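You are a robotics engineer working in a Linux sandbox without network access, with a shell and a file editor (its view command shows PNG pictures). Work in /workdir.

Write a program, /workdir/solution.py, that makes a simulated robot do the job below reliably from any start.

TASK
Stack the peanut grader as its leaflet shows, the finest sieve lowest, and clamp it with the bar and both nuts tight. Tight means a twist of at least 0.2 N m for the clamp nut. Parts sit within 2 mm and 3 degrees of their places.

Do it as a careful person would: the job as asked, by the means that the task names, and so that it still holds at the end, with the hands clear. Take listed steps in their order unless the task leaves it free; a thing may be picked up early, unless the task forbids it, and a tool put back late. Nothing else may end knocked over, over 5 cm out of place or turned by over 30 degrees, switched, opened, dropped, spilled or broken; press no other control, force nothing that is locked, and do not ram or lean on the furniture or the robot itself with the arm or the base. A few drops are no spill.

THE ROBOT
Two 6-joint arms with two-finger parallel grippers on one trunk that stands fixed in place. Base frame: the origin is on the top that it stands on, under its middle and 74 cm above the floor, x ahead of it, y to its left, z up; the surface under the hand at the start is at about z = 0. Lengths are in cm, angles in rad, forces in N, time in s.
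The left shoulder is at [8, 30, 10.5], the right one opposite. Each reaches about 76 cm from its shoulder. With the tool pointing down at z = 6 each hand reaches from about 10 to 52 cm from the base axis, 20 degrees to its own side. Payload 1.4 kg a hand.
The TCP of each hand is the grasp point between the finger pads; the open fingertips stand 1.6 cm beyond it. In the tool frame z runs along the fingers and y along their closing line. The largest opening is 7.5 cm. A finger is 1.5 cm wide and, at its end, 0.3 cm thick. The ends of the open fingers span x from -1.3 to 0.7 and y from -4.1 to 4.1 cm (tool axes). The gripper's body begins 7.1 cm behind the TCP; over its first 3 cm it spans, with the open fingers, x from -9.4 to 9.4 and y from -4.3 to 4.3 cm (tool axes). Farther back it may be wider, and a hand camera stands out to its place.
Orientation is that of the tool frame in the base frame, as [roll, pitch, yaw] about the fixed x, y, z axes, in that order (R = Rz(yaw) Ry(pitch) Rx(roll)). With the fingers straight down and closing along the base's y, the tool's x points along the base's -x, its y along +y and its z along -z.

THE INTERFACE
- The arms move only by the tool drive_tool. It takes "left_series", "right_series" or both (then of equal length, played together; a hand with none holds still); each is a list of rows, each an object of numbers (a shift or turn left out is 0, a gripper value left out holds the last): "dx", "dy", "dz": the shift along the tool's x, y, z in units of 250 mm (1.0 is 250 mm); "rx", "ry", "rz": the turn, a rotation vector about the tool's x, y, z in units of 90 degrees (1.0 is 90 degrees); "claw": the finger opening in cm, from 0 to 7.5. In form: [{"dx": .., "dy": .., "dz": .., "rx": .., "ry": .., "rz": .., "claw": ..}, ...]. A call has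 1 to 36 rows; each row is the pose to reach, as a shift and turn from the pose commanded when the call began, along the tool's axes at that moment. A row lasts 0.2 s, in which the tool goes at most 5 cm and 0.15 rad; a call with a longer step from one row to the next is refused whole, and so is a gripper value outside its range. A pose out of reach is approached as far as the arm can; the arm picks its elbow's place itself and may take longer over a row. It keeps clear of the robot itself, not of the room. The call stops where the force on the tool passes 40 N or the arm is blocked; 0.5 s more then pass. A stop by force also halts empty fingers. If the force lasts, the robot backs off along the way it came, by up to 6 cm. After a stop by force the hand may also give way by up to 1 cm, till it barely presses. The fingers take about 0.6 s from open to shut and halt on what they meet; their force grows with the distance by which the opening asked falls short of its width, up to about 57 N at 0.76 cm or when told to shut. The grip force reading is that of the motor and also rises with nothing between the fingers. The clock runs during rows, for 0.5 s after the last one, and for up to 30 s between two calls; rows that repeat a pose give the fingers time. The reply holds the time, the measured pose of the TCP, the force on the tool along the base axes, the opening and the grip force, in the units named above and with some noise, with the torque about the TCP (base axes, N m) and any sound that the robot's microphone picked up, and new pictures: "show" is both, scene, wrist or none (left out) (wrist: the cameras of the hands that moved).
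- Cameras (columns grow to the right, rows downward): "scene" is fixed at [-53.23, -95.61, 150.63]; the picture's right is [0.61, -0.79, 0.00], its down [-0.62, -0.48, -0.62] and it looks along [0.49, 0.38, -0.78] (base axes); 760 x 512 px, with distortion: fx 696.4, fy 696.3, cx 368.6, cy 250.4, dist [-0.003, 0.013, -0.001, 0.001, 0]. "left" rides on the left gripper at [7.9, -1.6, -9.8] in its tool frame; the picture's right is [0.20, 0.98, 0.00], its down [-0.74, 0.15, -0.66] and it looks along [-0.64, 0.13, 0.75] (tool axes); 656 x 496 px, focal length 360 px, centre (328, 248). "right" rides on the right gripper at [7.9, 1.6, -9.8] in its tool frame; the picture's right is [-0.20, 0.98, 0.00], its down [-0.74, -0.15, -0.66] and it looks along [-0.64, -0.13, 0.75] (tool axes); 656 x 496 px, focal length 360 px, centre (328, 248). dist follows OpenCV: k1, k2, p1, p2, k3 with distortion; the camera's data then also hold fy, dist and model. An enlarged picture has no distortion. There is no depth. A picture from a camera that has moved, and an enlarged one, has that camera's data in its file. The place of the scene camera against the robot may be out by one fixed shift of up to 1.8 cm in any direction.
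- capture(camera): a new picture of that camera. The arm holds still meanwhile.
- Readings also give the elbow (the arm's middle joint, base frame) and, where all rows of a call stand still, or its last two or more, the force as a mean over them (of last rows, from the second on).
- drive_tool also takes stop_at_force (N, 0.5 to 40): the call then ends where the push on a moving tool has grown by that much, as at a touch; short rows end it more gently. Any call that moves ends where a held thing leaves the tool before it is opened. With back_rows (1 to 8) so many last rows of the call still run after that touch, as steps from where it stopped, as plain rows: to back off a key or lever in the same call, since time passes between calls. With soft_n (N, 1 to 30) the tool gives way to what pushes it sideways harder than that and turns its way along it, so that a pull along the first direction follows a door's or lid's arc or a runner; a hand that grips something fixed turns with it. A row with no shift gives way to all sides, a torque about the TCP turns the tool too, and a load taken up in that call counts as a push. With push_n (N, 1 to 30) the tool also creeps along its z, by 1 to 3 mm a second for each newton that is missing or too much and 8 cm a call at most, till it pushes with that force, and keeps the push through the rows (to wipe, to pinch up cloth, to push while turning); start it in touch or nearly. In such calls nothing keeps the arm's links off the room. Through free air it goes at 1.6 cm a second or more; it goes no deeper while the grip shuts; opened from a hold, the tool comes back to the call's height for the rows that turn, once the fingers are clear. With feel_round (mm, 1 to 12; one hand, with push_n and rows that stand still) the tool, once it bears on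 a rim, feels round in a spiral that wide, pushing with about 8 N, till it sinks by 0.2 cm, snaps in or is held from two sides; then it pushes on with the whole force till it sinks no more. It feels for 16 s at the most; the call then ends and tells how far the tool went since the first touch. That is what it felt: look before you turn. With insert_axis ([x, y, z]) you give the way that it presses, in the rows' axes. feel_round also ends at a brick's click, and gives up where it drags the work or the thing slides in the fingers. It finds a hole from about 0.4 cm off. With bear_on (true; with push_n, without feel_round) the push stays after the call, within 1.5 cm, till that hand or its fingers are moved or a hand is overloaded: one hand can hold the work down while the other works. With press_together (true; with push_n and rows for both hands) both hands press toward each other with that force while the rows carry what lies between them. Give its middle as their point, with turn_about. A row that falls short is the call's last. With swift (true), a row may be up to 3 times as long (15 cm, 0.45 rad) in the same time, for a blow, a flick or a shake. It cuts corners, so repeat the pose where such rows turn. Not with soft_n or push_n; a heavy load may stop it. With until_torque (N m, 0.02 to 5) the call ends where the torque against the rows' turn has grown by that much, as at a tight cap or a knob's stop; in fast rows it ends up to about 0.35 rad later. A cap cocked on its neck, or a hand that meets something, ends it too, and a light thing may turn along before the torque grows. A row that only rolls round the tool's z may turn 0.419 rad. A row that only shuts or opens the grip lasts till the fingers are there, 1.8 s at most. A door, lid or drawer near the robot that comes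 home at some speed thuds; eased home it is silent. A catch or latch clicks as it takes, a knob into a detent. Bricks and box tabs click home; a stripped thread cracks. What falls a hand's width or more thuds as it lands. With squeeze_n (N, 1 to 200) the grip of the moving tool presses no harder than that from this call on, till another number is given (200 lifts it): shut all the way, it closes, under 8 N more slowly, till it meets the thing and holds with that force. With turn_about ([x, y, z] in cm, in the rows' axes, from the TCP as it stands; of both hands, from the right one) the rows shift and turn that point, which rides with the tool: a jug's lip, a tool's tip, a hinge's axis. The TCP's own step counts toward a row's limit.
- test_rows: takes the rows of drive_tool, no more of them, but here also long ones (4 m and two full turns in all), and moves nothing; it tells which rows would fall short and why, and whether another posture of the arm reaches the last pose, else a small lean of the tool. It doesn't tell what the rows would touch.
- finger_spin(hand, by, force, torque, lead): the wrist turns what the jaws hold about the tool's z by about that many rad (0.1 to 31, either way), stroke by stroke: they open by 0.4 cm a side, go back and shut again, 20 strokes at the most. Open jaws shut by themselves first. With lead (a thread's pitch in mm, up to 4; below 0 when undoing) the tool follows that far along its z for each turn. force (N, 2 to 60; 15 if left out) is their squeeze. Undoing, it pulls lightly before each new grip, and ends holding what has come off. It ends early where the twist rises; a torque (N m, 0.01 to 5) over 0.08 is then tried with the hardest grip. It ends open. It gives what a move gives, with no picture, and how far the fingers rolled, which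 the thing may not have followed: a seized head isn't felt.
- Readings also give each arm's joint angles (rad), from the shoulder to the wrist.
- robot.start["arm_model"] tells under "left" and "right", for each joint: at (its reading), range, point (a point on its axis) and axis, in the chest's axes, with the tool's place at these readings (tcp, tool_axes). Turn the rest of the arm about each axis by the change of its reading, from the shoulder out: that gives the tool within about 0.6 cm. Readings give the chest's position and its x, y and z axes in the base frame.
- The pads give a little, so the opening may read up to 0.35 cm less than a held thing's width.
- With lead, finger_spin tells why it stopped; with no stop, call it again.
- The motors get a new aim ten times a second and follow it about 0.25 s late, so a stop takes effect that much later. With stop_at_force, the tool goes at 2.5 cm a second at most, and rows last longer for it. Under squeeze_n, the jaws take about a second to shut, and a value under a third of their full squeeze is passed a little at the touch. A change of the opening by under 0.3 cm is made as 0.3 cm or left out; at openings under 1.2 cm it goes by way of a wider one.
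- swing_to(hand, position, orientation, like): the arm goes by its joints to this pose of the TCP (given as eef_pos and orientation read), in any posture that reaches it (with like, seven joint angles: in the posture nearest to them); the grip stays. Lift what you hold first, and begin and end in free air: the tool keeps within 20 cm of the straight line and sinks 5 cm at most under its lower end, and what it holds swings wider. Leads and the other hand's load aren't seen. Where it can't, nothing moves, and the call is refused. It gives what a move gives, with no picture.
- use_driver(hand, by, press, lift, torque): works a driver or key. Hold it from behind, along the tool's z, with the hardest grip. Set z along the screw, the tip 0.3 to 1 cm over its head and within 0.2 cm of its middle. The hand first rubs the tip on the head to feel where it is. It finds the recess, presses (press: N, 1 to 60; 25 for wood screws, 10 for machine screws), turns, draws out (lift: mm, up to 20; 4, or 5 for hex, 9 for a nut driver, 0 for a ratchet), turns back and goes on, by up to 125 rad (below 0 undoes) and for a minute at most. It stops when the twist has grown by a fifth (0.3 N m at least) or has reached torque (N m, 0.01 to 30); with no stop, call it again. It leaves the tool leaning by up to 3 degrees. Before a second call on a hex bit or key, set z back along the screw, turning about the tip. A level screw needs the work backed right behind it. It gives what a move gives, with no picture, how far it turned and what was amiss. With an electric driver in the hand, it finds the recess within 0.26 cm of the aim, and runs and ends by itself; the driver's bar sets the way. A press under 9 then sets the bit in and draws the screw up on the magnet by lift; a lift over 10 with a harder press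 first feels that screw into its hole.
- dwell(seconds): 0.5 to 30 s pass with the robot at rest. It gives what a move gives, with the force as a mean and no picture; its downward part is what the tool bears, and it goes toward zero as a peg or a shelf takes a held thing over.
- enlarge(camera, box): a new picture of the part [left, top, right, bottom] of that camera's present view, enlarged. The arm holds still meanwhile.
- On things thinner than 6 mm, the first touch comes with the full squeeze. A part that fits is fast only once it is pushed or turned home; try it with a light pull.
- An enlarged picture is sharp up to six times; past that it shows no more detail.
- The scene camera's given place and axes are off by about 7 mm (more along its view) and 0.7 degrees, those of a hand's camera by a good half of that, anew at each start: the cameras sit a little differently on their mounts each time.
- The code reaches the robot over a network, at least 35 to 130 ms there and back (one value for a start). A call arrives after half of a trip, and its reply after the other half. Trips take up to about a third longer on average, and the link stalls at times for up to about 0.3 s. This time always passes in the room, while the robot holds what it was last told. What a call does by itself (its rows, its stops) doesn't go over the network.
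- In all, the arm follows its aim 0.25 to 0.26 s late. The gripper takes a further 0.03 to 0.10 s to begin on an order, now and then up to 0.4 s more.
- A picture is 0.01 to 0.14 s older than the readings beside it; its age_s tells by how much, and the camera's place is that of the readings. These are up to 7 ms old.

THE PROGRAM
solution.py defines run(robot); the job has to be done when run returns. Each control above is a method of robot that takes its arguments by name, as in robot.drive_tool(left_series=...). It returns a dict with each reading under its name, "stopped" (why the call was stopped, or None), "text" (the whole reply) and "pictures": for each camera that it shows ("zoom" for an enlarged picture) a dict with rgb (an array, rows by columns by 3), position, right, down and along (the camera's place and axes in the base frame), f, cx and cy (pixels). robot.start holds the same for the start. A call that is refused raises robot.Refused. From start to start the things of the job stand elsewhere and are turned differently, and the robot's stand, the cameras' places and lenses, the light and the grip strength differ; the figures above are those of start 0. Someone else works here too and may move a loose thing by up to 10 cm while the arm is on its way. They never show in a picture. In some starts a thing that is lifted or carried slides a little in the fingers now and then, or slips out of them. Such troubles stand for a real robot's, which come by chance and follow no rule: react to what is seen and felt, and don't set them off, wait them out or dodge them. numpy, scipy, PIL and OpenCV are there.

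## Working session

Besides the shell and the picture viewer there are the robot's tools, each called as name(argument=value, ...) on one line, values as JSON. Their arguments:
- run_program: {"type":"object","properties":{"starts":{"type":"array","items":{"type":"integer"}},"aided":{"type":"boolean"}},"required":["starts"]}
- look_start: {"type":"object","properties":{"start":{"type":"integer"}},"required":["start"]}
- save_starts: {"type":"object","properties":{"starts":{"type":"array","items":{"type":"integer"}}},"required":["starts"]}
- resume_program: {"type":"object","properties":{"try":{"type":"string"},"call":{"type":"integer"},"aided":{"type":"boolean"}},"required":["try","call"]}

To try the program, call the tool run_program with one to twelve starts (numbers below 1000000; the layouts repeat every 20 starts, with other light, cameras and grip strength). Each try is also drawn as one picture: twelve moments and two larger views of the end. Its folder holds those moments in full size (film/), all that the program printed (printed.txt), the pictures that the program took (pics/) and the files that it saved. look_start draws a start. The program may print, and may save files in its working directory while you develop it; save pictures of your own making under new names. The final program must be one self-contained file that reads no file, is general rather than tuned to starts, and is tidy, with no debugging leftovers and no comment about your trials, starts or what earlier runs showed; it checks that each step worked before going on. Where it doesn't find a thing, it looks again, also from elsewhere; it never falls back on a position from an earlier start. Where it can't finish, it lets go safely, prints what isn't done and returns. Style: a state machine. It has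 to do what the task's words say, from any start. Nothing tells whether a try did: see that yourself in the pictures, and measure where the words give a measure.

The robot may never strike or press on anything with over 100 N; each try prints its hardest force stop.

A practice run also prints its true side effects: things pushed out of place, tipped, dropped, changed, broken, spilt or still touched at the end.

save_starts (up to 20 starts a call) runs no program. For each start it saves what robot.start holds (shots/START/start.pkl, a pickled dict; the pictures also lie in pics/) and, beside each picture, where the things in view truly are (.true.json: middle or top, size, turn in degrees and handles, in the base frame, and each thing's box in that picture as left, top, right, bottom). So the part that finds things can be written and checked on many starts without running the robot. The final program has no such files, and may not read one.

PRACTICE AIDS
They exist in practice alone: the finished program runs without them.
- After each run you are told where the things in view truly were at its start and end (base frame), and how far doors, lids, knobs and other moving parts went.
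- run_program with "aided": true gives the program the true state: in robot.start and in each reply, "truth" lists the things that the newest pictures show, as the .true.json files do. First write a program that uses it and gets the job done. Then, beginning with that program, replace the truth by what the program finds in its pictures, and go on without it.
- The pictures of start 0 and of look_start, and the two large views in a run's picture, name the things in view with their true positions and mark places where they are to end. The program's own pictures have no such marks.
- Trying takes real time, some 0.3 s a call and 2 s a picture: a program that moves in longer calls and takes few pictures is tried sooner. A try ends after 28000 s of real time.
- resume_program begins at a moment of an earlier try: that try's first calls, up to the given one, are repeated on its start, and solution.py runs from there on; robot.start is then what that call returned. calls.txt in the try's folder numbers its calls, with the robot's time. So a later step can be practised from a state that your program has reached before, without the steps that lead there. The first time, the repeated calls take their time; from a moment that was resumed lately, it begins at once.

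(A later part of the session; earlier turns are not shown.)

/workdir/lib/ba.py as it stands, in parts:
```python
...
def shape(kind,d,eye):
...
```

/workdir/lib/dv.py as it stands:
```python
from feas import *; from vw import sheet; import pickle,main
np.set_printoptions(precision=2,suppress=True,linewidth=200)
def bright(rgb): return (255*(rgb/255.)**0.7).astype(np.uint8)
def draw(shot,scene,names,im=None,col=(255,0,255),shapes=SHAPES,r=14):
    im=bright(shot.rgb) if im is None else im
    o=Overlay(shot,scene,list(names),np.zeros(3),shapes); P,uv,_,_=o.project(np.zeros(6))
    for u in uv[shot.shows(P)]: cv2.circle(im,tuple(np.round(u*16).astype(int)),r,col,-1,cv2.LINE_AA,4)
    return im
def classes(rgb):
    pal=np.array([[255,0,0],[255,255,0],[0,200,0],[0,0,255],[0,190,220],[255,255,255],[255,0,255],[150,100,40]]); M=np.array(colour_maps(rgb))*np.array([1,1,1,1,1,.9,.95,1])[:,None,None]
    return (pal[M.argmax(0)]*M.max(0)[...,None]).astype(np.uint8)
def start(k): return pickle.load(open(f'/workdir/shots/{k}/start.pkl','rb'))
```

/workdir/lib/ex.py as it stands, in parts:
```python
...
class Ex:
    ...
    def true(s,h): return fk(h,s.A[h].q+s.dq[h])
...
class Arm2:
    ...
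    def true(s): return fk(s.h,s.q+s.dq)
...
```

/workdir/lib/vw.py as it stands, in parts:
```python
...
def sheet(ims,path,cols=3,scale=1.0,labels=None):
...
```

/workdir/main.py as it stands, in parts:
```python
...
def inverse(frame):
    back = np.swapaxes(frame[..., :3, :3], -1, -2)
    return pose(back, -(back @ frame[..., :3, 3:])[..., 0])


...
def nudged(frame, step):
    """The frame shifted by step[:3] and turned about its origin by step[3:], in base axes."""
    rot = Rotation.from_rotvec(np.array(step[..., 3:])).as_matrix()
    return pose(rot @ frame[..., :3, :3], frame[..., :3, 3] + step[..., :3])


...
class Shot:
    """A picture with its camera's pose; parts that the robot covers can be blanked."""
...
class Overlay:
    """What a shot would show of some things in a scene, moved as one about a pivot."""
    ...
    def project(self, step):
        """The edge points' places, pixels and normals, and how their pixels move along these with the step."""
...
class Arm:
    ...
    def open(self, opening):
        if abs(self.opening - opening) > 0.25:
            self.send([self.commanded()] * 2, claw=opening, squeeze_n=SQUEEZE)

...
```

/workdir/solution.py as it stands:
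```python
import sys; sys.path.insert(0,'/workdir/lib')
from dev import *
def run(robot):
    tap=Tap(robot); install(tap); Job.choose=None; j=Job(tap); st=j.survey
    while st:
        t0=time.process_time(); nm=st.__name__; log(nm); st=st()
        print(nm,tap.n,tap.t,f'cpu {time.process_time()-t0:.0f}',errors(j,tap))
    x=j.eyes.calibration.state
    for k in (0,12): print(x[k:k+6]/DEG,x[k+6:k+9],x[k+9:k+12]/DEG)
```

View /workdir/start0/pics/000_scene.png

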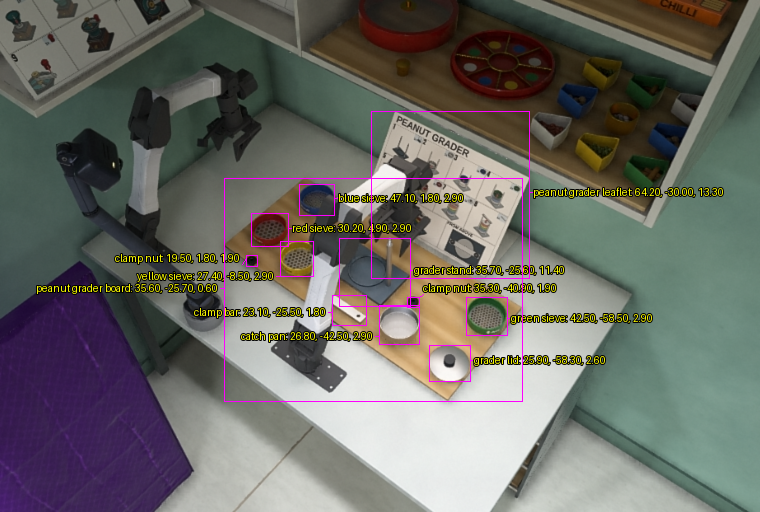

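```bash
cd /workdir; cat lib/feas.py lib/vw.py; ls runs/013_start0 | head -30; grep -n "pan\|blue" runs/013_start0/log.txt | head -60; cat runs/013_start0/printed.txt
```

```text
import sys,json,time; sys.path.insert(0,'/workdir')
from main import *
class A:
    def __init__(s,h): s.hand=h; s.offsets=np.zeros(6); s.tool=from_params(np.array([29,30*SIDE[h],20,0,.3,0]))
NAMES={'grader stand':'stand','catch pan':'pan','blue sieve':'blue','green sieve':'green','yellow sieve':'yellow','red sieve':'red','grader lid':'lid','clamp bar':'bar','peanut grader board':'board'}
def from_truth(TT):
    out={}; nuts=list(NUTS)
    for t in TT:
        n=NAMES.get(t['name']) or (nuts.pop(0) if t['name']=='clamp nut' else None)
        if n: out[n]=flat(*t['centre'][:2],t['centre'][2]-SHAPES[n].height/2,t['yaw']*DEG); out[n+'_tilt']=t['tilt']
    b=out.get('board')
    for n in [k for k in out if k.endswith('_tilt')]:
        t=out.pop(n)*DEG; n=n[:-5]
        if t>2*DEG and b is not None:
            p=apply(inverse(b),out[n][:3,3]); d=b[:3,0]*np.sign(p[0]) if abs(p[0])-38>abs(p[1])-17 else b[:3,1]*np.sign(p[1])
            if n=='bar': d=out[n][:3,0]*np.sign(d@out[n][:3,0])
            R=upright(UP*np.cos(t)+d*np.sin(t)); c=out[n][:3,3]+UP*SHAPES[n].height/2
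            out[n]=pose(R@out[n][:3,:3],c-R[:,2]*SHAPES[n].height/2)
    return out
def layout(k): return from_truth(json.load(open(f'/workdir/shots/{k}/pics/000_scene.true.json'))['things'])
if __name__=='__main__':
  for k in range(20):
    w=World(); w.things=layout(k); w.arms={h:A(h) for h in SIDE}; S=w.things['stand']; out=[]; t0=time.time()
    for i,n in enumerate(STACK+('bar',)+NUTS):
        if n not in w.things: continue
        z=1.4+2.8*i if n in STACK else 18 if n=='bar' else 19.2; best=[]
        for px in ((7,-7) if n in NUTS else (0,)):
          seat=S@flat(px,0,z); b=(-999,)
          for h,a in w.arms.items():
            o=w.arms['left' if h=='right' else 'right']; o.tool=from_params(np.array([22,47*SIDE[o.hand],20,0,.3,0]))
            leans=np.arange(10,46,5)*DEG; sides=[1,-1] if n in STACK[:-1] else [0]
            H=headings_for(n,w.things[n]); L,Sd,HH=np.meshgrid(leans,sides,H,indexing='ij')
            T=grip_pose(n,w.things[n],HH,L,Sd); c=np.minimum(w.clearance(a,T,grip_opening(n),touch=[n]),w.clearance(a,shifted(T,5*UP),grip_opening(n),touch=[n])); cp=c.max(-1)
            H2=headings_for(n,seat); L,Sd,HH=np.meshgrid(leans,sides,H2,indexing='ij'); keep=w.things.pop(n)
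            T=grip_pose(n,seat,HH,L,Sd); c2=np.max([w.clearance(a,shifted(T[...,None,:,:],entry_shifts(n,T,Sd,S,way+0*Sd)),release_opening(n),touch=list(STACK)+['bar']*(n in NUTS)).min(-1) for way in ((1,-1) if n=='lid' else (1,))],0); cq=c2.max(-1); w.things[n]=keep
            m=np.minimum(cp,cq); j=np.unravel_index(m.argmax(),m.shape)
            b=max(b,(m[j],h[0],int(round(leans[j[0]]/DEG)),cp[j],cq[j]))
          best.append(b)
        w.things[n]=seat; b=max(best)
        out.append(f"{n[:3]} {b[1]}{b[2]} {b[3]:.1f}/{b[4]:.1f}"+('!!' if b[0]<0.8 else ''))
    print(k,' | '.join(out),f'{time.time()-t0:.0f}s')
import numpy as np, cv2
def sheet(ims,path,cols=3,scale=1.0,labels=None):
    ims=[cv2.resize(np.ascontiguousarray(i),None,fx=scale,fy=scale,interpolation=cv2.INTER_AREA if scale<1 else cv2.INTER_CUBIC) for i in ims]
    h=max(i.shape[0] for i in ims); w=max(i.shape[1] for i in ims); rows=(len(ims)+cols-1)//cols
    M=np.zeros((rows*h,cols*w,3),np.uint8)
    for k,i in enumerate(ims):
        if i.ndim==2: i=np.dstack([i]*3)
        i=i.copy()
        if labels is not None:
            cv2.putText(i,str(labels[k]),(4,16),0,0.5,(0,0,0),3); cv2.putText(i,str(labels[k]),(4,16),0,0.5,(255,255,0),1)
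        M[k//cols*h:k//cols*h+i.shape[0],k%cols*w:k%cols*w+i.shape[1]]=i
    cv2.imwrite(path,M[...,::-1])
calls.txt
film
film.png
fits.pkl
log.txt
pics
printed.txt
s0.pkl
s1.pkl
s10.pkl
s11.pkl
s13.pkl
s2.pkl
s3.pkl
s4.pkl
s5.pkl
s6.pkl
s7.pkl
s8.pkl
s9.pkl
solution.py
33:        fit 29 s13 blue ev 1.77 m 0.85 seen 1.00 step [-0.2   0.23 -0.06] [ 0.15  0.2  -0.  ]
34:        fit 30 s13 blue ev 0.92 m 0.91 seen 1.00 step [ 0.5   0.65 -0.01] [-0.14  0.06 -0.  ]
35:        fit 31 s13 blue ev 0.98 m 0.78 seen 1.00 step [-0.16  0.31 -0.05] [ 0.    0.07 -0.  ]
36:        fit 32 s4 blue ev 0.88 m 0.59 seen 1.00 step [-0.01 -0.81 -0.18] [1.09 0.39 0.  ]
37:        fit 33 s4 blue ev 0.47 m 0.47 seen 1.00 step [ 0.11 -0.24 -0.14] [1.61 0.24 0.  ]
38:        fit 34 s4 blue ev 0.63 m 0.52 seen 0.73 step [ 0.12 -0.24 -0.22] [0.65 0.22 0.  ]
39:        fit 35 s5 blue ev 1.30 m 0.91 seen 0.67 step [-0.34 -0.43  0.03] [-0.22  0.46  0.  ]
40:        fit 36 s5 blue ev 0.68 m 0.49 seen 0.85 step [ 0.77  0.03 -0.67] [1.26 1.19 0.  ]
41:        fit 37 s5 blue ev 0.35 m 0.39 seen 1.00 step [ 0.67 -0.53  0.32] [0.43 0.47 0.  ]
42:        fit 38 s5 blue ev 0.57 m 0.53 seen 1.00 step [ 0.25  0.11 -0.05] [-0.68 -2.87  0.  ]
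43:        fit 39 s6 blue ev 1.52 m 0.91 seen 0.83 step [-0.42  0.08 -0.13] [0.03 1.18 0.  ]
44:        fit 40 s6 blue ev 0.79 m 0.84 seen 1.00 step [-0.36  0.48 -0.11] [ 1.07  0.61 -0.  ]
45:        fit 41 s6 blue ev 0.54 m 0.56 seen 0.77 step [ 0.24  0.81 -0.36] [ 1.78  1.06 -0.  ]
46:        fit 42 s7 blue ev 0.89 m 0.91 seen 1.00 step [ 0.27 -0.37 -0.1 ] [ 1.65  0.05 -0.  ]
47:        fit 43 s7 blue ev 0.92 m 0.93 seen 1.00 step [ 0.26  1.46 -0.35] [1.26 0.04 0.  ]
48:        fit 44 s7 blue ev 0.52 m 0.50 seen 0.74 step [ 0.02  0.1  -0.38] [ 1.64 -0.24 -0.  ]
49:        fit 45 s8 blue ev 1.74 m 0.79 seen 1.00 step [ 0.02 -0.43 -0.23] [-0.53  0.66  0.  ]
50:        fit 46 s8 blue ev 0.81 m 0.68 seen 0.85 step [-0.34  0.31 -0.39] [-0.52  1.91  0.  ]
51:        fit 47 s8 blue ev 0.31 m 0.33 seen 1.00 step [-1.1   0.28 -0.13] [-0.07  0.87  0.  ]
52:        fit 48 s8 blue ev 0.43 m 0.52 seen 1.00 step [ 0.02 -0.19  0.15] [-2.31  6.38 -0.  ]
53:        fit 49 s9 blue ev 0.81 m 0.65 seen 0.81 step [ 0.19  0.13 -0.56] [0.61 1.84 0.  ]
54:        fit 50 s9 blue ev 0.88 m 0.68 seen 1.00 step [-0.44  0.12 -0.15] [ 0.1  -0.19  0.  ]
55:        fit 51 s9 blue ev 0.53 m 0.36 seen 1.00 step [-0.01  0.85 -0.11] [-1.09  0.48  0.  ]
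56:        fit 52 s10 blue ev 0.93 m 0.85 seen 1.00 step [-0.31 -0.19 -0.09] [1.48 0.42 0.  ]
57:        fit 53 s10 blue ev 0.56 m 0.43 seen 1.00 step [-0.81  1.5  -0.34] [-2.52 -0.26  0.  ]
58:        fit 54 s10 blue ev -0.09 m 0.38 seen 0.77 step [1.91 0.48 0.38] [ 0.03 -0.5   0.  ]
59:        fit 55 s11 blue ev 0.93 m 0.67 seen 0.58 step [-0.88  3.24  0.02] [-0.62  0.77  0.  ]
60:        fit 56 s11 blue ev 0.71 m 0.43 seen 0.75 step [0.06 1.95 0.45] [-0.75  0.65  0.  ]
61:        fit 57 s11 blue ev 1.04 m 0.92 seen 0.57 step [1.6  0.34 0.1 ] [-0.23  1.    0.  ]
189:        fit 185 s13 pan ev 1.44 m 0.91 seen 1.00 step [-0.46 -0.32 -0.08] [-0.07  0.02  0.  ]
190:        fit 186 s13 pan ev 0.70 m 0.26 seen 1.00 step [ 0.61 -0.23  0.01] [ 0.08  0.25 -0.  ]
191:        fit 187 s13 pan ev 0.77 m 0.31 seen 0.96 step [-1.32 -0.15 -0.08] [ 5.17  0.17 -0.  ]
192:        fit 188 s13 pan ev 0.46 m 0.36 seen 0.62 step [-0.15 -0.51 -0.05] [-0.22  0.1   0.  ]
193:        fit 189 s4 pan ev 1.28 m 0.56 seen 0.78 step [ 0.08 -0.69  0.04] [ 0.67  0.36 -0.  ]
194:        fit 190 s4 pan ev 1.14 m 0.71 seen 1.00 step [ 0.09  2.25 -0.52] [ 0.55  0.34 -0.  ]
195:        fit 191 s4 pan ev 0.80 m 0.23 seen 1.00 step [ 0.15 -0.05  0.02] [ 0.13  0.09 -0.  ]
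196:        fit 192 s4 pan ev 0.77 m 0.33 seen 1.00 step [ 0.32 -0.51 -0.15] [-6.06  0.22 -0.  ]
197:        fit 193 s5 pan ev 1.08 m 0.42 seen 1.00 step [-0.1  -0.9   0.26] [0.41 0.31 0.  ]
198:        fit 194 s5 pan ev 1.41 m 0.55 seen 0.99 step [-0.53 -0.1  -0.1 ] [-0.94 -2.84 -0.  ]
199:        fit 195 s5 pan ev 1.07 m 0.40 seen 0.86 step [ 0.52 -0.28 -0.38] [1.78 1.52 0.  ]
200:        fit 196 s5 pan ev 1.11 m 0.40 seen 0.91 step [-0.35 -2.42  0.07] [ 0.79  1.93 -0.  ]
201:        fit 197 s6 pan ev 1.34 m 0.85 seen 1.00 step [-0.29  2.04 -0.24] [ 0.62 -0.26 -0.  ]
202:        fit 198 s6 pan ev 1.06 m 0.67 seen 0.69 step [-0.88  1.27 -0.82] [1.13 0.85 0.  ]
203:        fit 199 s6 pan ev 0.93 m 0.57 seen 0.74 step [ 0.4   0.45 -0.46] [1.71 0.99 0.  ]
204:        fit 200 s7 pan ev 1.10 m 0.46 seen 0.79 step [-0.35 -0.2   0.02] [ 2.03  0.29 -0.  ]
205:        fit 201 s7 pan ev 0.90 m 0.79 seen 0.84 step [ 0.87  0.98 -0.37] [0.8 0.3 0. ]
206:        fit 202 s7 pan ev 0.66 m 0.40 seen 0.67 step [ 0.1   1.14 -0.5 ] [ 1.42 -0.45 -0.  ]
207:        fit 203 s7 pan ev 1.08 m 0.82 seen 0.64 step [ 0.09  0.57 -0.14] [ 0.13  0.56 -0.  ]
208:        fit 204 s8 pan ev 1.29 m 0.68 seen 0.85 step [-0.35  0.33 -0.39] [-0.38  1.94 -0.  ]
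209:        fit 205 s8 pan ev 0.86 m 0.33 seen 1.00 step [-1.04  0.27 -0.11] [-0.15  0.66  0.  ]
210:        fit 206 s8 pan ev 0.91 m 0.41 seen 1.00 step [-0.86  0.19 -0.22] [ 6.28 -4.76  0.  ]
211:        fit 207 s8 pan ev 0.65 m 0.30 seen 0.83 step [-0.79 -0.83 -0.15] [ 0.29 -0.24  0.  ]
212:        fit 208 s8 pan ev 0.57 m 0.30 seen 0.78 step [-0.64 -0.42 -0.12] [ 2.94 -6.53  0.01]
213:        fit 209 s9 pan ev 1.25 m 0.63 seen 0.82 step [ 0.14  0.1  -0.53] [0.25 2.04 0.  ]
214:        fit 210 s9 pan ev 1.30 m 0.68 seen 1.00 step [ 0.55  0.12 -0.14] [ 0.07 -0.14  0.  ]
215:        fit 211 s9 pan ev 0.64 m 0.26 seen 1.00 step [-0.6   0.41 -0.06] [0.31 0.39 0.  ]
216:        fit 212 s9 pan ev 0.88 m 0.36 seen 0.98 step [-0.57 -0.32 -0.13] [-9.52  3.51 -0.  ]
217:        fit 213 s10 pan ev 1.45 m 0.82 seen 1.00 step [-0.16  1.41 -0.19] [1.15 0.38 0.  ]
218:        fit 214 s10 pan ev 1.02 m 0.43 seen 0.95 step [-0.11  1.56 -0.56] [-1.53 -0.61 -0.  ]
219:        fit 215 s10 pan ev 0.70 m 0.30 seen 1.00 step [ 0.24 -0.28  0.31] [ 0.7  -0.43  0.  ]
survey 6 13.7 cpu 1 board [-1.83 -2.04 -0.  ] stand [ 1.23  0.16 -0.05]
calibrate 24 55.6 cpu 2 board [-1.83 -2.04 -0.  ] stand [ 1.07  0.25 -0.05]
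take_stock 29 61.2 cpu 10 board [0.98 0.32 0.  ] stand [ 1.07  0.25 -0.05] blue [ 1.06  0.42 -0.06] green [ 1.28 -0.41 -0.19] yellow [ 1.22  0.12 -0.01] red [ 1.02  0.4  -0.05] lid [1.17 0.36 0.05] pan [ 25.02 -10.72  -0.68] bar [1.32 0.51 0.05] first nut [ 1.09  0.39 -0.  ] second nut [ 1.19  0.23 -0.02]
[-0.06  0.34 -0.1  -1.48  0.88 -0.31] [ 0.41 -0.04 -0.12] [-0.38  0.15  0.08]
[ 0.04 -0.   -0.39 -2.36 -0.92 -1.19] [ 1.01 -0.15 -0.21] [-0.08 -0.5   0.12]
```

```bash
cd /workdir; cat > lib/vf.py <<'E'
"""usage: vf.py RUN [-c] fit ids | sID ...   (-c: crop round the fit)"""
import sys,glob; sys.path.insert(0,'/workdir/lib')
from dv import *
def rundir(r):
    g=sorted(glob.glob(f'/workdir/runs/{r}*')); return g[-1]
def fits(d):
    out=[]; f=open(d+'/fits.pkl','rb')
    while True:
        try: out.append(pickle.load(f))
        except EOFError: return out
def load_shot(d,sid,cam):
    s=pickle.load(open(f'{d}/s{sid}.pkl','rb')); rgb=cv2.imdecode(s['jpg'],1)
    sh=Shot(dict(rgb=rgb,f=s['f'],cx=s['c'][0],cy=s['c'][1]),cam,s['gains']); sh.free=np.unpackbits(s['free'])[:rgb.shape[0]*rgb.shape[1]].reshape(rgb.shape[:2]); sh.meta=s; return sh
def picture(d,F,i,crop=False,raw=False):
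    sid,cam,scene,names,cov,frame,shapes,fit=F[i]; shapes=shapes or SHAPES; sh=load_shot(d,sid,cam)
    fr=scene[names[0]] if frame is None else frame; mv=nudged(fr,fit.step)@inverse(fr)
    after=scene|{n:mv@scene[n] for n in names}
    im=bright(sh.rgb); im=(im*(0.75+0.25*sh.free[...,None])).astype(np.uint8)
    if not raw:
        im=draw(sh,scene,names,im,(0,255,255),shapes,8); im=draw(sh,after,names,im,(255,0,255),shapes,12)
    if crop:
        uv=Overlay(sh,{n:after[n] for n in names},names,np.zeros(3),shapes).project(np.zeros(6))[1]
        uv=np.clip(uv,0,im.shape[1::-1]); c=(uv.min(0)+uv.max(0))/2; h=max(np.ptp(uv,axis=0).max()*0.7,40)
        k=250/h; im=cv2.warpAffine(im,np.array([[k,0,250-k*c[0]],[0,k,250-k*c[1]]]),(500,500),flags=cv2.INTER_CUBIC)
    return im,f'{i} s{sid} {names[0]} ev{fit.evidence:.2f} m{fit.matched:.2f} s{fit.seen:.2f}'
if __name__=='__main__':
    d=rundir(sys.argv[1]); F=fits(d); a=[x for x in sys.argv[2:] if not x.startswith('-')]; ims=[]; L=[]
    for x in a:
        if x[0]=='s': im,l=bright(load_shot(d,int(x[1:]),np.eye(4)).rgb),x
        else: im,l=picture(d,F,int(x),'-c' in sys.argv,'-r' in sys.argv)
        ims.append(im); L.append(l)
    cols=min(len(ims),3 if '-c' in sys.argv or len(ims)>4 else 2); w=max(i.shape[1] for i in ims)*cols
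    sheet(ims,'/workdir/view/a.png',cols,min(1,1600/w),L)
E
grep " pan " runs/013_start0/log.txt | sort -k6 -n -r | head -5; grep " pan " runs/013_start15/log.txt | sort -k6 -n -r | head -5; for s in 4 15; do grep " blue " runs/013_start$s/log.txt | sort -k6 -n -r | head -5; done; cat runs/013_start{4,15}/printed.txt
```

```text
        fit 218 s11 pan ev 1.68 m 0.68 seen 0.98 step [-0.87 -0.17 -0.43] [ 0.61 -0.82 -0.  ]
        fit 213 s10 pan ev 1.45 m 0.82 seen 1.00 step [-0.16  1.41 -0.19] [1.15 0.38 0.  ]
        fit 185 s13 pan ev 1.44 m 0.91 seen 1.00 step [-0.46 -0.32 -0.08] [-0.07  0.02  0.  ]
        fit 221 s11 pan ev 1.43 m 0.61 seen 1.00 step [-1.11 -0.25 -0.51] [ 0.12 -0.83 -0.  ]
        fit 194 s5 pan ev 1.41 m 0.55 seen 0.99 step [-0.53 -0.1  -0.1 ] [-0.94 -2.84 -0.  ]
        fit 228 s10 pan ev 1.59 m 0.89 seen 0.93 step [ 0.26 -0.18 -0.24] [-5.92  0.02 -0.  ]
        fit 229 s10 pan ev 1.51 m 0.86 seen 0.91 step [ 0.25 -0.63 -0.12] [ 5.03 -0.48  0.  ]
        fit 230 s10 pan ev 1.44 m 0.84 seen 0.93 step [0.27 0.42 0.13] [-5.99  0.02 -0.  ]
        fit 213 s6 pan ev 1.36 m 0.79 seen 1.00 step [ 1.59 -0.3   0.41] [0.38 6.76 0.  ]
        fit 219 s8 pan ev 1.32 m 0.69 seen 0.84 step [ 0.31  0.03 -0.34] [-1.72  1.29 -0.  ]
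        fit 65 s11 blue ev 1.70 m 0.67 seen 1.00 step [-1.42 -1.68 -0.68] [ -0.85 -10.57  -0.  ]
        fit 63 s11 blue ev 1.56 m 0.80 seen 1.00 step [-0.48  0.16 -0.02] [ -1.48 -10.17   0.  ]
        fit 62 s11 blue ev 1.55 m 0.78 seen 1.00 step [-0.17  0.43 -0.14] [-1.36  0.88  0.  ]
        fit 49 s8 blue ev 1.50 m 0.83 seen 1.00 step [-1.09 -0.45 -0.14] [-0.38  1.09  0.  ]
        fit 64 s11 blue ev 1.49 m 0.64 seen 1.00 step [-0.75 -1.31 -0.6 ] [-0.15 -0.03  0.  ]
        fit 60 s11 blue ev 1.88 m 0.74 seen 1.00 step [-1.25 -1.76 -0.14] [11.71 -0.23  0.  ]
        fit 58 s11 blue ev 1.82 m 0.93 seen 1.00 step [-0.2  -1.14  0.22] [11.23 -0.01  0.  ]
        fit 30 s13 blue ev 1.81 m 0.83 seen 1.00 step [ 0.37 -0.11  0.01] [11.89 -0.67 -0.  ]
        fit 29 s13 blue ev 1.81 m 0.82 seen 1.00 step [ 0.38 -0.1  -0.01] [ 0.56 -0.08  0.  ]
        fit 57 s11 blue ev 1.80 m 0.93 seen 1.00 step [ 0.03 -0.8   0.09] [-0.07  0.5  -0.  ]
survey 10 13.8 cpu 2 stand [-2.57 -1.86 -0.05]
calibrate 28 58.9 cpu 2 board [-2.84 -1.47  0.  ] stand [ 0.48  0.01 -0.05]
take_stock 33 66.2 cpu 10 stand [ 0.48  0.01 -0.05] blue [ 4.86  3.95 -0.93] green [ 0.25 -0.02  0.12] yellow [ 0.67  1.19 -0.31] red [ 0.97  0.47 -0.22] lid [0.29 0.09 0.04] pan [ 0.46  0.04 -0.07] bar [ 0.62 -0.04 -0.19] first nut [ 0.27 -0.03 -0.1 ] second nut [0.69 0.22 0.11]
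[-0.55  0.47  0.06 -0.34 -0.19  1.22] [ 0.78 -0.32  0.05] [-0.03  0.27  0.1 ]
[-1.22 -0.13  0.07 -0.24 -1.34  3.43] [-0.18  0.02  0.15] [-0.78 -0.32  0.22]
survey 6 14.3 cpu 1 stand [-0.35  0.44 -0.05]
calibrate 24 58.5 cpu 2 board [0.34 1.15 0.  ] stand [ 0.26 -1.33 -0.05]
take_stock 29 63.7 cpu 10 stand [ 0.26 -1.33 -0.05] blue [ 3.1   0.17 -0.03] green [-0.49 -1.49 -0.18] yellow [ 1.53 -0.3  -0.08] red [ 1.37 -1.01 -0.05] lid [-0.68 -0.65 -0.02] pan [15.7  53.94 -0.24] bar [ 0.7  -0.39 -0.03] first nut [ 1.41 -1.39 -0.01] second nut [ 0.49 -2.25  0.41]
[ 1.29  0.72 -0.75 -2.99 -0.52  4.52] [ 0.02 -0.16 -0.04] [ 0.37 -0.   -0.24]
[-2.53 -0.15  0.43  0.6  -0.7  -0.83] [ 0.11 -0.1  -0.63] [ 0.15  0.2  -0.08]
```

```bash
cd /workdir; python lib/vf.py 013_start0 -c 218 185; cp view/a.png view/b.png;  python lib/vf.py 013_start15 -c 228 60 58 30;  cp view/a.png view/c.png; python lib/vf.py 013_start4 -c 65 62 49; python - <<'E'
import cv2,numpy as np
a,b,c=[cv2.imread(f'/workdir/view/{x}.png') for x in 'abc']
M=np.vstack([np.hstack([b,c[500:,:500]]),c[:500],a]); cv2.imwrite('/workdir/view/a.png',cv2.resize(M,None,fx=.75,fy=.75,interpolation=cv2.INTER_AREA))
E
```

```text
(no output)
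```

View /workdir/view/a.png

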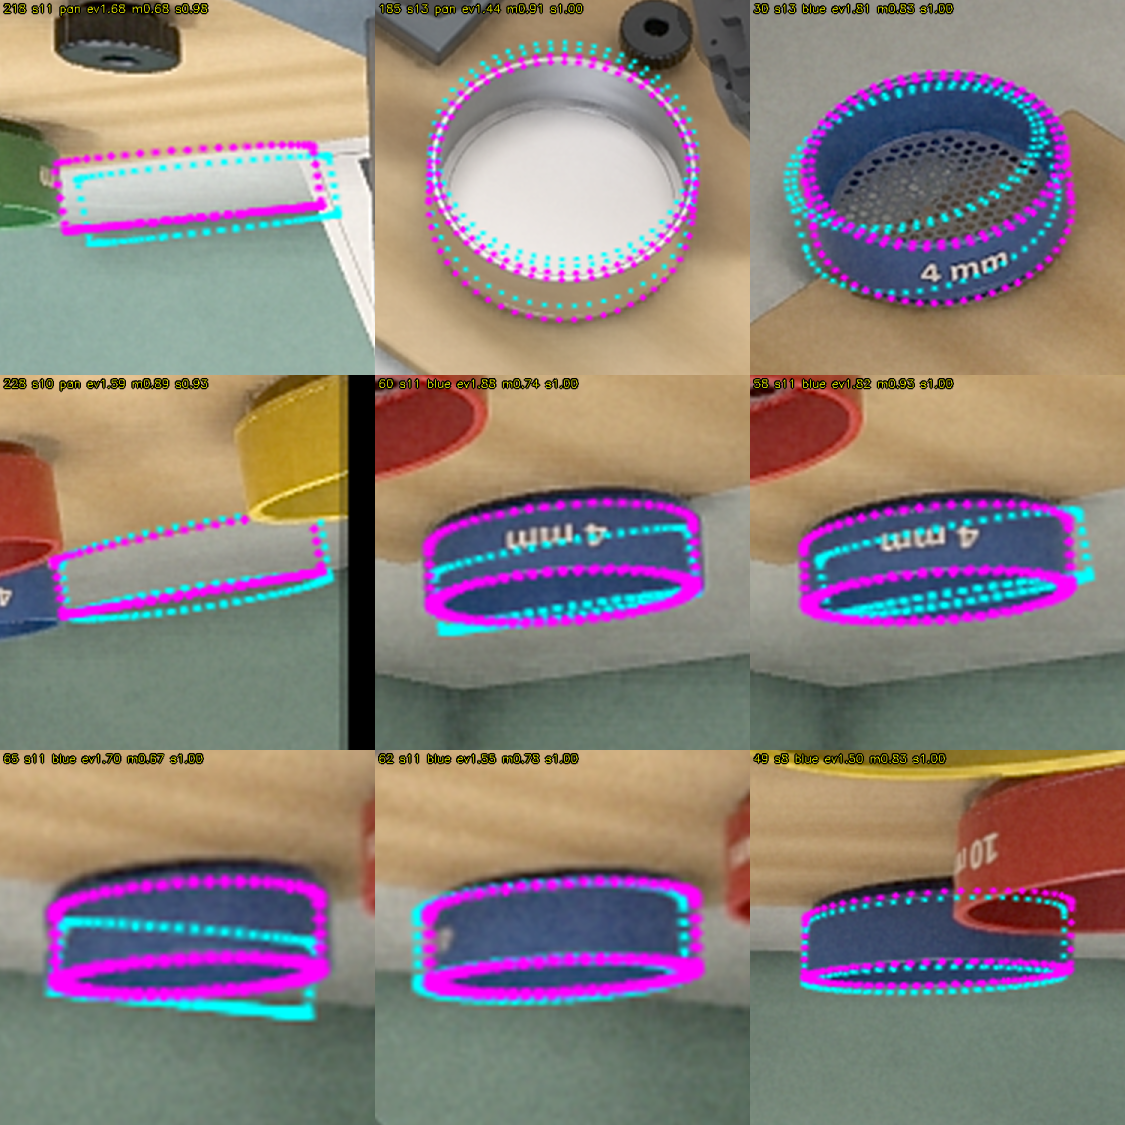

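```bash
cd /workdir; ls runs; for d in runs/01[012]*; do echo $d; wc -l $d/solution.py $d/printed.txt; done; cat runs/012*/solution.py | head -70; tail -60 runs/012*/printed.txt | cut -c1-220
```

```text
002_start9
003_start4
004_start4
005_start9
006_start4
007_start4
008_start19
008_start4
009_start4
010_start4
011_start4
012_start26
012_start4
012_start5
013_start0
013_start15
013_start4
runs/010_start4
  18 runs/010_start4/solution.py
  34 runs/010_start4/printed.txt
  52 total
runs/011_start4
  19 runs/011_start4/solution.py
  16 runs/011_start4/printed.txt
  35 total
runs/012_start26
 16 runs/012_start26/solution.py
  0 runs/012_start26/printed.txt
 16 total
runs/012_start4
 16 runs/012_start4/solution.py
  0 runs/012_start4/printed.txt
 16 total
runs/012_start5
 16 runs/012_start5/solution.py
  0 runs/012_start5/printed.txt
 16 total
import sys; sys.path.insert(0,'/workdir/lib')
from ex import *
def run(robot):
    robot=Tap(robot); e=Ex2(robot,CAL4); R='right';L='left'; a=e.A[R]; b=e.A[L]
    rng=np.random.default_rng(0); D=[]
    T=at(R,[42,-33,17],35); a.line(T); q0=ik(R,T)
    for i in range(120):
        q=a.q; c=BAND*rng.uniform(0.6,1.6,6)*np.where(rng.random(6)<0.5+(q0-q)*8,1,-1); n=1+i%3
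        a.send([fk(R,q+c)]*n); D.append((n,c,a.q-q,a.q,ik(R,a.T)))
    pickle.dump(D,open('steps.pkl','wb'))
    for h,x in ((R,a),(L,b)):
        x.line(at(h,[33,24*SIDE[h],12],5))
        for op in (7.5,5,2.7,0):
            x.grip(op,n=2); e.snap(h)
        x.grip(7.5)
    e.save()
import sys; sys.path.insert(0,'/workdir/lib')
from ex import *
def run(robot):
    robot=Tap(robot); e=Ex2(robot,CAL4); R='right';L='left'; a=e.A[R]; b=e.A[L]
    rng=np.random.default_rng(0); D=[]
    T=at(R,[42,-33,17],35); a.line(T); q0=ik(R,T)
    for i in range(120):
        q=a.q; c=BAND*rng.uniform(0.6,1.6,6)*np.where(rng.random(6)<0.5+(q0-q)*8,1,-1); n=1+i%3
        a.send([fk(R,q+c)]*n); D.append((n,c,a.q-q,a.q,ik(R,a.T)))
    pickle.dump(D,open('steps.pkl','wb'))
    for h,x in ((R,a),(L,b)):
        x.line(at(h,[33,24*SIDE[h],12],5))
        for op in (7.5,5,2.7,0):
            x.grip(op,n=2); e.snap(h)
        x.grip(7.5)
    e.save()
import sys; sys.path.insert(0,'/workdir/lib')
from ex import *
def run(robot):
    robot=Tap(robot); e=Ex2(robot,CAL4); R='right';L='left'; a=e.A[R]; b=e.A[L]
    rng=np.random.default_rng(0); D=[]
    T=at(R,[42,-33,17],35); a.line(T); q0=ik(R,T)
    for i in range(120):
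        q=a.q; c=BAND*rng.uniform(0.6,1.6,6)*np.where(rng.random(6)<0.5+(q0-q)*8,1,-1); n=1+i%3
        a.send([fk(R,q+c)]*n); D.append((n,c,a.q-q,a.q,ik(R,a.T)))
    pickle.dump(D,open('steps.pkl','wb'))
    for h,x in ((R,a),(L,b)):
        x.line(at(h,[33,24*SIDE[h],12],5))
        for op in (7.5,5,2.7,0):
            x.grip(op,n=2); e.snap(h)
        x.grip(7.5)
    e.save()tail: option used in invalid context -- 6
```

```bash
cd /workdir; python - <<'E'
import json
for k in (0,9,13):
    T=json.load(open(f'shots/{k}/pics/000_scene.true.json'))['things']
    for t in T:
        if k==0 or 'nut' in t['name']: print(k,{a:b for a,b in t.items() if a!='box'})
E
cat lib/lay.py; python lib/lay.py | cut -c1-250
```

```text
0 {'name': 'grader stand', 'centre': [35.7, -25.6, 11.4], 'size': [19.0, 12.5, 20.3], 'yaw': -92.0, 'tilt': 0, 'foot_top_z': [1.2, 21.5]}
0 {'name': 'catch pan', 'centre': [26.8, -42.5, 2.9], 'size': [10.0, 10.0, 3.4], 'yaw': -91.0, 'tilt': 0, 'foot_top_z': [1.2, 4.6]}
0 {'name': 'blue sieve', 'centre': [47.1, 1.8, 2.9], 'size': [10.0, 10.0, 3.4], 'yaw': -96.0, 'tilt': 0, 'foot_top_z': [1.2, 4.6]}
0 {'name': 'green sieve', 'centre': [42.5, -58.5, 2.9], 'size': [10.0, 10.0, 3.4], 'yaw': 142.0, 'tilt': 0, 'foot_top_z': [1.2, 4.6]}
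0 {'name': 'yellow sieve', 'centre': [27.4, -8.5, 2.9], 'size': [10.0, 10.0, 3.4], 'yaw': -91.0, 'tilt': 0, 'foot_top_z': [1.2, 4.6]}
0 {'name': 'red sieve', 'centre': [30.2, 4.9, 2.9], 'size': [10.0, 10.0, 3.4], 'yaw': -91.0, 'tilt': 0, 'foot_top_z': [1.2, 4.6]}
0 {'name': 'grader lid', 'centre': [25.9, -58.3, 2.6], 'size': [10.0, 10.0, 2.8], 'yaw': 142.0, 'tilt': 0, 'foot_top_z': [1.2, 4.0]}
0 {'name': 'clamp bar', 'centre': [23.1, -25.5, 1.8], 'size': [17.2, 2.4, 1.2], 'yaw': -91.0, 'tilt': 0, 'foot_top_z': [1.2, 2.4]}
0 {'name': 'clamp nut', 'centre': [19.5, 1.8, 1.9], 'size': [2.8, 2.8, 1.4], 'yaw': 116.0, 'tilt': 0, 'foot_top_z': [1.2, 2.6]}
0 {'name': 'clamp nut', 'centre': [35.3, -40.9, 1.9], 'size': [2.8, 2.8, 1.4], 'yaw': -165.0, 'tilt': 0, 'foot_top_z': [1.2, 2.6]}
0 {'name': 'peanut grader board', 'centre': [35.6, -25.7, 0.6], 'size': [76.0, 34.0, 1.2], 'yaw': -91.0, 'tilt': 0, 'foot_top_z': [0.0, 1.2]}
0 {'name': 'peanut grader leaflet', 'centre': [64.2, -30.0, 13.3], 'size': [42.0, 19.3, 26.5], 'yaw': -90.0, 'tilt': 0, 'foot_top_z': [0.0, 26.5]}
9 {'name': 'clamp nut', 'centre': [54.7, 30.8, 1.3], 'size': [2.8, 2.8, 1.4], 'yaw': 149.0, 'tilt': 65, 'foot_top_z': [-0.5, 3.1]}
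9 {'name': 'clamp nut', 'centre': [39.5, -23.7, 1.9], 'size': [2.8, 2.8, 1.4], 'yaw': 9.0, 'tilt': 0, 'foot_top_z': [1.2, 2.6]}
9 {'name': 'peanut grader board', 'centre': [37.0, 0.0, 0.6], 'size': [76.0, 34.0, 1.2], 'yaw': -90.0, 'tilt': 0, 'foot_top_z': [0.0, 1.2]}
9 {'name': 'peanut grader leaflet', 'centre': [64.2, 0.0, 13.3], 'size': [42.0, 19.3, 26.5], 'yaw': -90.0, 'tilt': 0, 'foot_top_z': [0.0, 26.5]}
13 {'name': 'clamp nut', 'centre': [54.3, 31.1, 1.4], 'size': [2.8, 2.8, 1.4], 'yaw': 79.0, 'tilt': 90, 'foot_top_z': [-0.1, 2.9]}
13 {'name': 'clamp nut', 'centre': [35.2, -17.3, 1.9], 'size': [2.8, 2.8, 1.4], 'yaw': 60.0, 'tilt': 0, 'foot_top_z': [1.2, 2.6]}
13 {'name': 'peanut grader board', 'centre': [36.5, 1.2, 0.6], 'size': [76.0, 34.0, 1.2], 'yaw': -89.0, 'tilt': 0, 'foot_top_z': [0.0, 1.2]}
13 {'name': 'peanut grader leaflet', 'centre': [64.7, 2.7, 13.3], 'size': [42.0, 19.3, 26.5], 'yaw': -90.0, 'tilt': 0, 'foot_top_z': [0.0, 26.5]}
import json,pickle,numpy as np
for k in range(20):
    T=json.load(open(f'shots/{k}/pics/000_scene.true.json'))['things']
    s=pickle.load(open(f'shots/{k}/start.pkl','rb')); c=s['pictures']['scene']
    print(k,'cam',np.round(c['position']).astype(int),'f',int(c['f']),'L',np.round(s['left_eef_pos']).astype(int),'R',np.round(s['right_eef_pos']).astype(int))
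    print('   ',' '.join(f"{t['name'].replace('grader ','').replace('peanut ','').replace('clamp ','').replace(' sieve','').replace('catch ','')}({t['centre'][0]:.0f},{t['centre'][1]:.0f}"+(f",y{t['yaw']:.0f}" if any(w in t['name'] for w in('stand','bar','board','leaflet')) else '')+(f",z{t['foot_top_z'][0]}" if t['foot_top_z'][0]!=1.2 and not any(w in t['name'] for w in('board','leaflet')) else '')+(f",t{t['tilt']}" if t['tilt'] else '')+')' for t in T))
0 cam [-53 -96 151] f 696 L [40 29 12] R [ 40 -29  12]
    stand(36,-26,y-92) pan(27,-42) blue(47,2) green(42,-58) yellow(27,-8) red(30,5) lid(26,-58) bar(23,-26,y-91) nut(20,2) nut(35,-41) board(36,-26,y-91) leaflet(64,-30,y-90)
1 cam [-47 -90  85] f 696 L [40 29 12] R [ 40 -29  12]
    stand(35,-6,y179) pan(24,-22) blue(39,23) green(45,-38) yellow(19,13) red(20,27) lid(22,-37) bar(11,-4,y-93,z0.0) nut(30,16) nut(43,-18) board(32,-5,y-90) leaflet(59,-5,y-90)
2 cam [ -18 -102   96] f 696 L [40 29 11] R [ 40 -29  13]
    stand(37,-15,y-90) pan(24,-36) blue(45,10) green(47,-41) yellow(19,1,z-0.1,t15) red(26,14) lid(26,-50) bar(25,-17,y113) nut(37,23) nut(38,-32) board(37,-15,y-90) leaflet(64,-15,y-90)
3 cam [-22 -74 127] f 696 L [40 29 12] R [ 40 -29  12]
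    stand(40,-14,y-48) pan(20,-15) blue(49,15) green(47,-49) yellow(19,1) red(26,16) lid(28,-39) bar(16,-39,y-101,z0.0) nut(38,16) nut(38,-34) board(35,-18,y-88) leaflet(64,-20,y-90)
4 cam [-27  61 113] f 696 L [40 29 12] R [ 40 -29  12]
    stand(37,0,y-90) pan(21,-18) blue(51,30) green(50,-30) yellow(22,16) red(36,28) lid(27,-36) bar(20,-4,y-43,z0.0,t10) nut(22,30) nut(46,-16) board(37,0,y-90) leaflet(64,0,y-90)
5 cam [  6 -58  87] f 523 L [40 29 11] R [ 40 -29  12]
    stand(42,3,y-81) pan(23,-20) blue(41,30) green(47,-32) yellow(21,18) red(25,32) lid(30,-38) bar(22,-6,y-137) nut(46,16) nut(38,-22) board(33,-2,y-86) leaflet(64,0,y-90)
6 cam [-44 -72 149] f 696 L [40 29 12] R [ 40 -29  12]
    stand(44,0,y-96) pan(28,-17) blue(52,36,z-0.1,t9) green(45,-26) yellow(31,8) red(26,34) lid(28,-38) bar(14,5,y-110,z0.0) nut(40,14) nut(31,-28) board(37,0,y-90) leaflet(65,-1,y-90)
7 cam [-27 -45  77] f 678 L [40 29 12] R [ 40 -29  12]
    stand(42,1,y-91) pan(25,-19) blue(44,40) green(37,-18) yellow(20,18) red(21,36) lid(27,-33,z-0.6,t15) bar(24,-0,y46) nut(35,16) nut(47,-18) board(33,5,y-92) leaflet(64,7,y-91)
8 cam [-22 -77 102] f 696 L [40 29 12] R [ 40 -29  12]
    stand(44,6,y-91) pan(16,-6,z-0.3,t11) blue(40,42) green(46,-25) yellow(28,26) red(20,42) lid(20,-21) bar(20,6,y164) nut(49,24) board(36,8,y-89) leaflet(64,10,y-90)
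9 cam [-7  0 62] f 333 L [40 29 11] R [ 40 -29  12]
    stand(43,-3,y5) pan(28,-17) blue(45,30) green(50,-30) yellow(32,21) red(31,37) lid(29,-30) bar(13,-10,y-87,z0.0) nut(55,31,z-0.5,t65) nut(40,-24) board(37,0,y-90) leaflet(64,0,y-90)
10 cam [-22 -60 125] f 696 L [40 29 12] R [ 40 -29  12]
    stand(44,1,y-84) pan(24,-17) blue(50,30) green(49,-35) yellow(20,17) red(31,39,z-0.4,t13) lid(26,-37) bar(26,1,y-36) nut(36,16) nut(48,-13) board(35,0,y-91) leaflet(64,0,y-90)
11 cam [-17 -70 115] f 696 L [40 29 11] R [ 40 -29  12]
    stand(35,-1,y-88) pan(22,-9) blue(48,32) green(47,-35) yellow(26,16) red(20,34) lid(30,-28) bar(16,8,y-109,z0.0,t11) nut(49,14) nut(37,-14) board(35,-1,y-88) leaflet(64,0,y-90)
12 cam [ -66 -126   86] f 696 L [40 29 12] R [ 40 -29  12]
    stand(42,7,y-177) pan(29,-20) blue(48,31) green(47,-34) yellow(23,17) red(25,30) lid(29,-41,z-0.4,t10) bar(16,-0,y-99,z0.0) nut(34,18) nut(44,-23) board(36,-1,y-90) leaflet(64,-10,y-90)
13 cam [  1 -47  92] f 524 L [40 29 12] R [ 40 -29  12]
    stand(38,2,y-5) pan(20,-16) blue(42,17) green(43,-33) yellow(26,18) red(42,36) lid(27,-38,z-0.5,t13) bar(24,1,y-89) nut(54,31,z-0.1,t90) nut(35,-17) board(36,1,y-89) leaflet(65,3,y-90)
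14 cam [-14 -65 119] f 696 L [40 29 12] R [ 40 -29  12]
    stand(38,-2,y88) pan(25,-20) blue(51,38,z-0.4,t12) green(50,-29) yellow(24,20) red(33,39,z-0.3,t14) lid(31,-36) bar(12,-0,y-62,z0.0) nut(50,16) nut(49,-6) board(37,0,y-90) leaflet(64,0,y-90)
15 cam [-33 -65 113] f 696 L [40 29 12] R [ 40 -29  12]
    stand(40,-12,y-51) pan(21,-18) blue(44,36) green(50,-34) yellow(24,16) red(38,12) lid(24,-31) bar(23,-1,y-90) nut(48,14) nut(41,-29) board(36,-1,y-90) leaflet(64,2,y-90)
16 cam [ -9 -50  82] f 597 L [40 29 12] R [ 40 -29  12]
    stand(36,-1,y-89) pan(22,-19) blue(51,34,z-0.1,t10) green(40,-24) yellow(20,16) red(26,28) lid(24,-32) bar(20,-1,y141) nut(39,12) nut(47,-11) board(36,-1,y-89) leaflet(65,-2,y-91)
17 cam [-11 -50  81] f 573 L [40 29 12] R [ 40 -29  12]
    stand(38,0,y-159) pan(27,-16) blue(49,35) green(42,-31) yellow(24,23) red(35,38) lid(25,-35) bar(16,-12,y85,z0.0) nut(45,13) nut(47,-15) board(35,2,y-88) leaflet(65,0,y-89)
18 cam [-27  40  67] f 679 L [40 29 12] R [ 39 -22  12]
    stand(36,-20,y-90) pan(20,-39) blue(50,18,z-0.4,t11) green(42,-47) yellow(28,-3) red(30,12) lid(24,-54) bar(20,-16,y146) nut(20,9) nut(36,-34) board(36,-20,y-90) leaflet(65,-19,y-90)
19 cam [ -4  34 137] f 696 L [40 29 12] R [ 40 -29  12]
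    stand(37,-0,y-90) pan(22,-21) blue(45,34) green(50,-31) yellow(28,17) red(24,32) lid(27,-36) bar(21,1,y115) nut(42,20) nut(50,-3) board(37,-0,y-90) leaflet(64,0,y-90)
```

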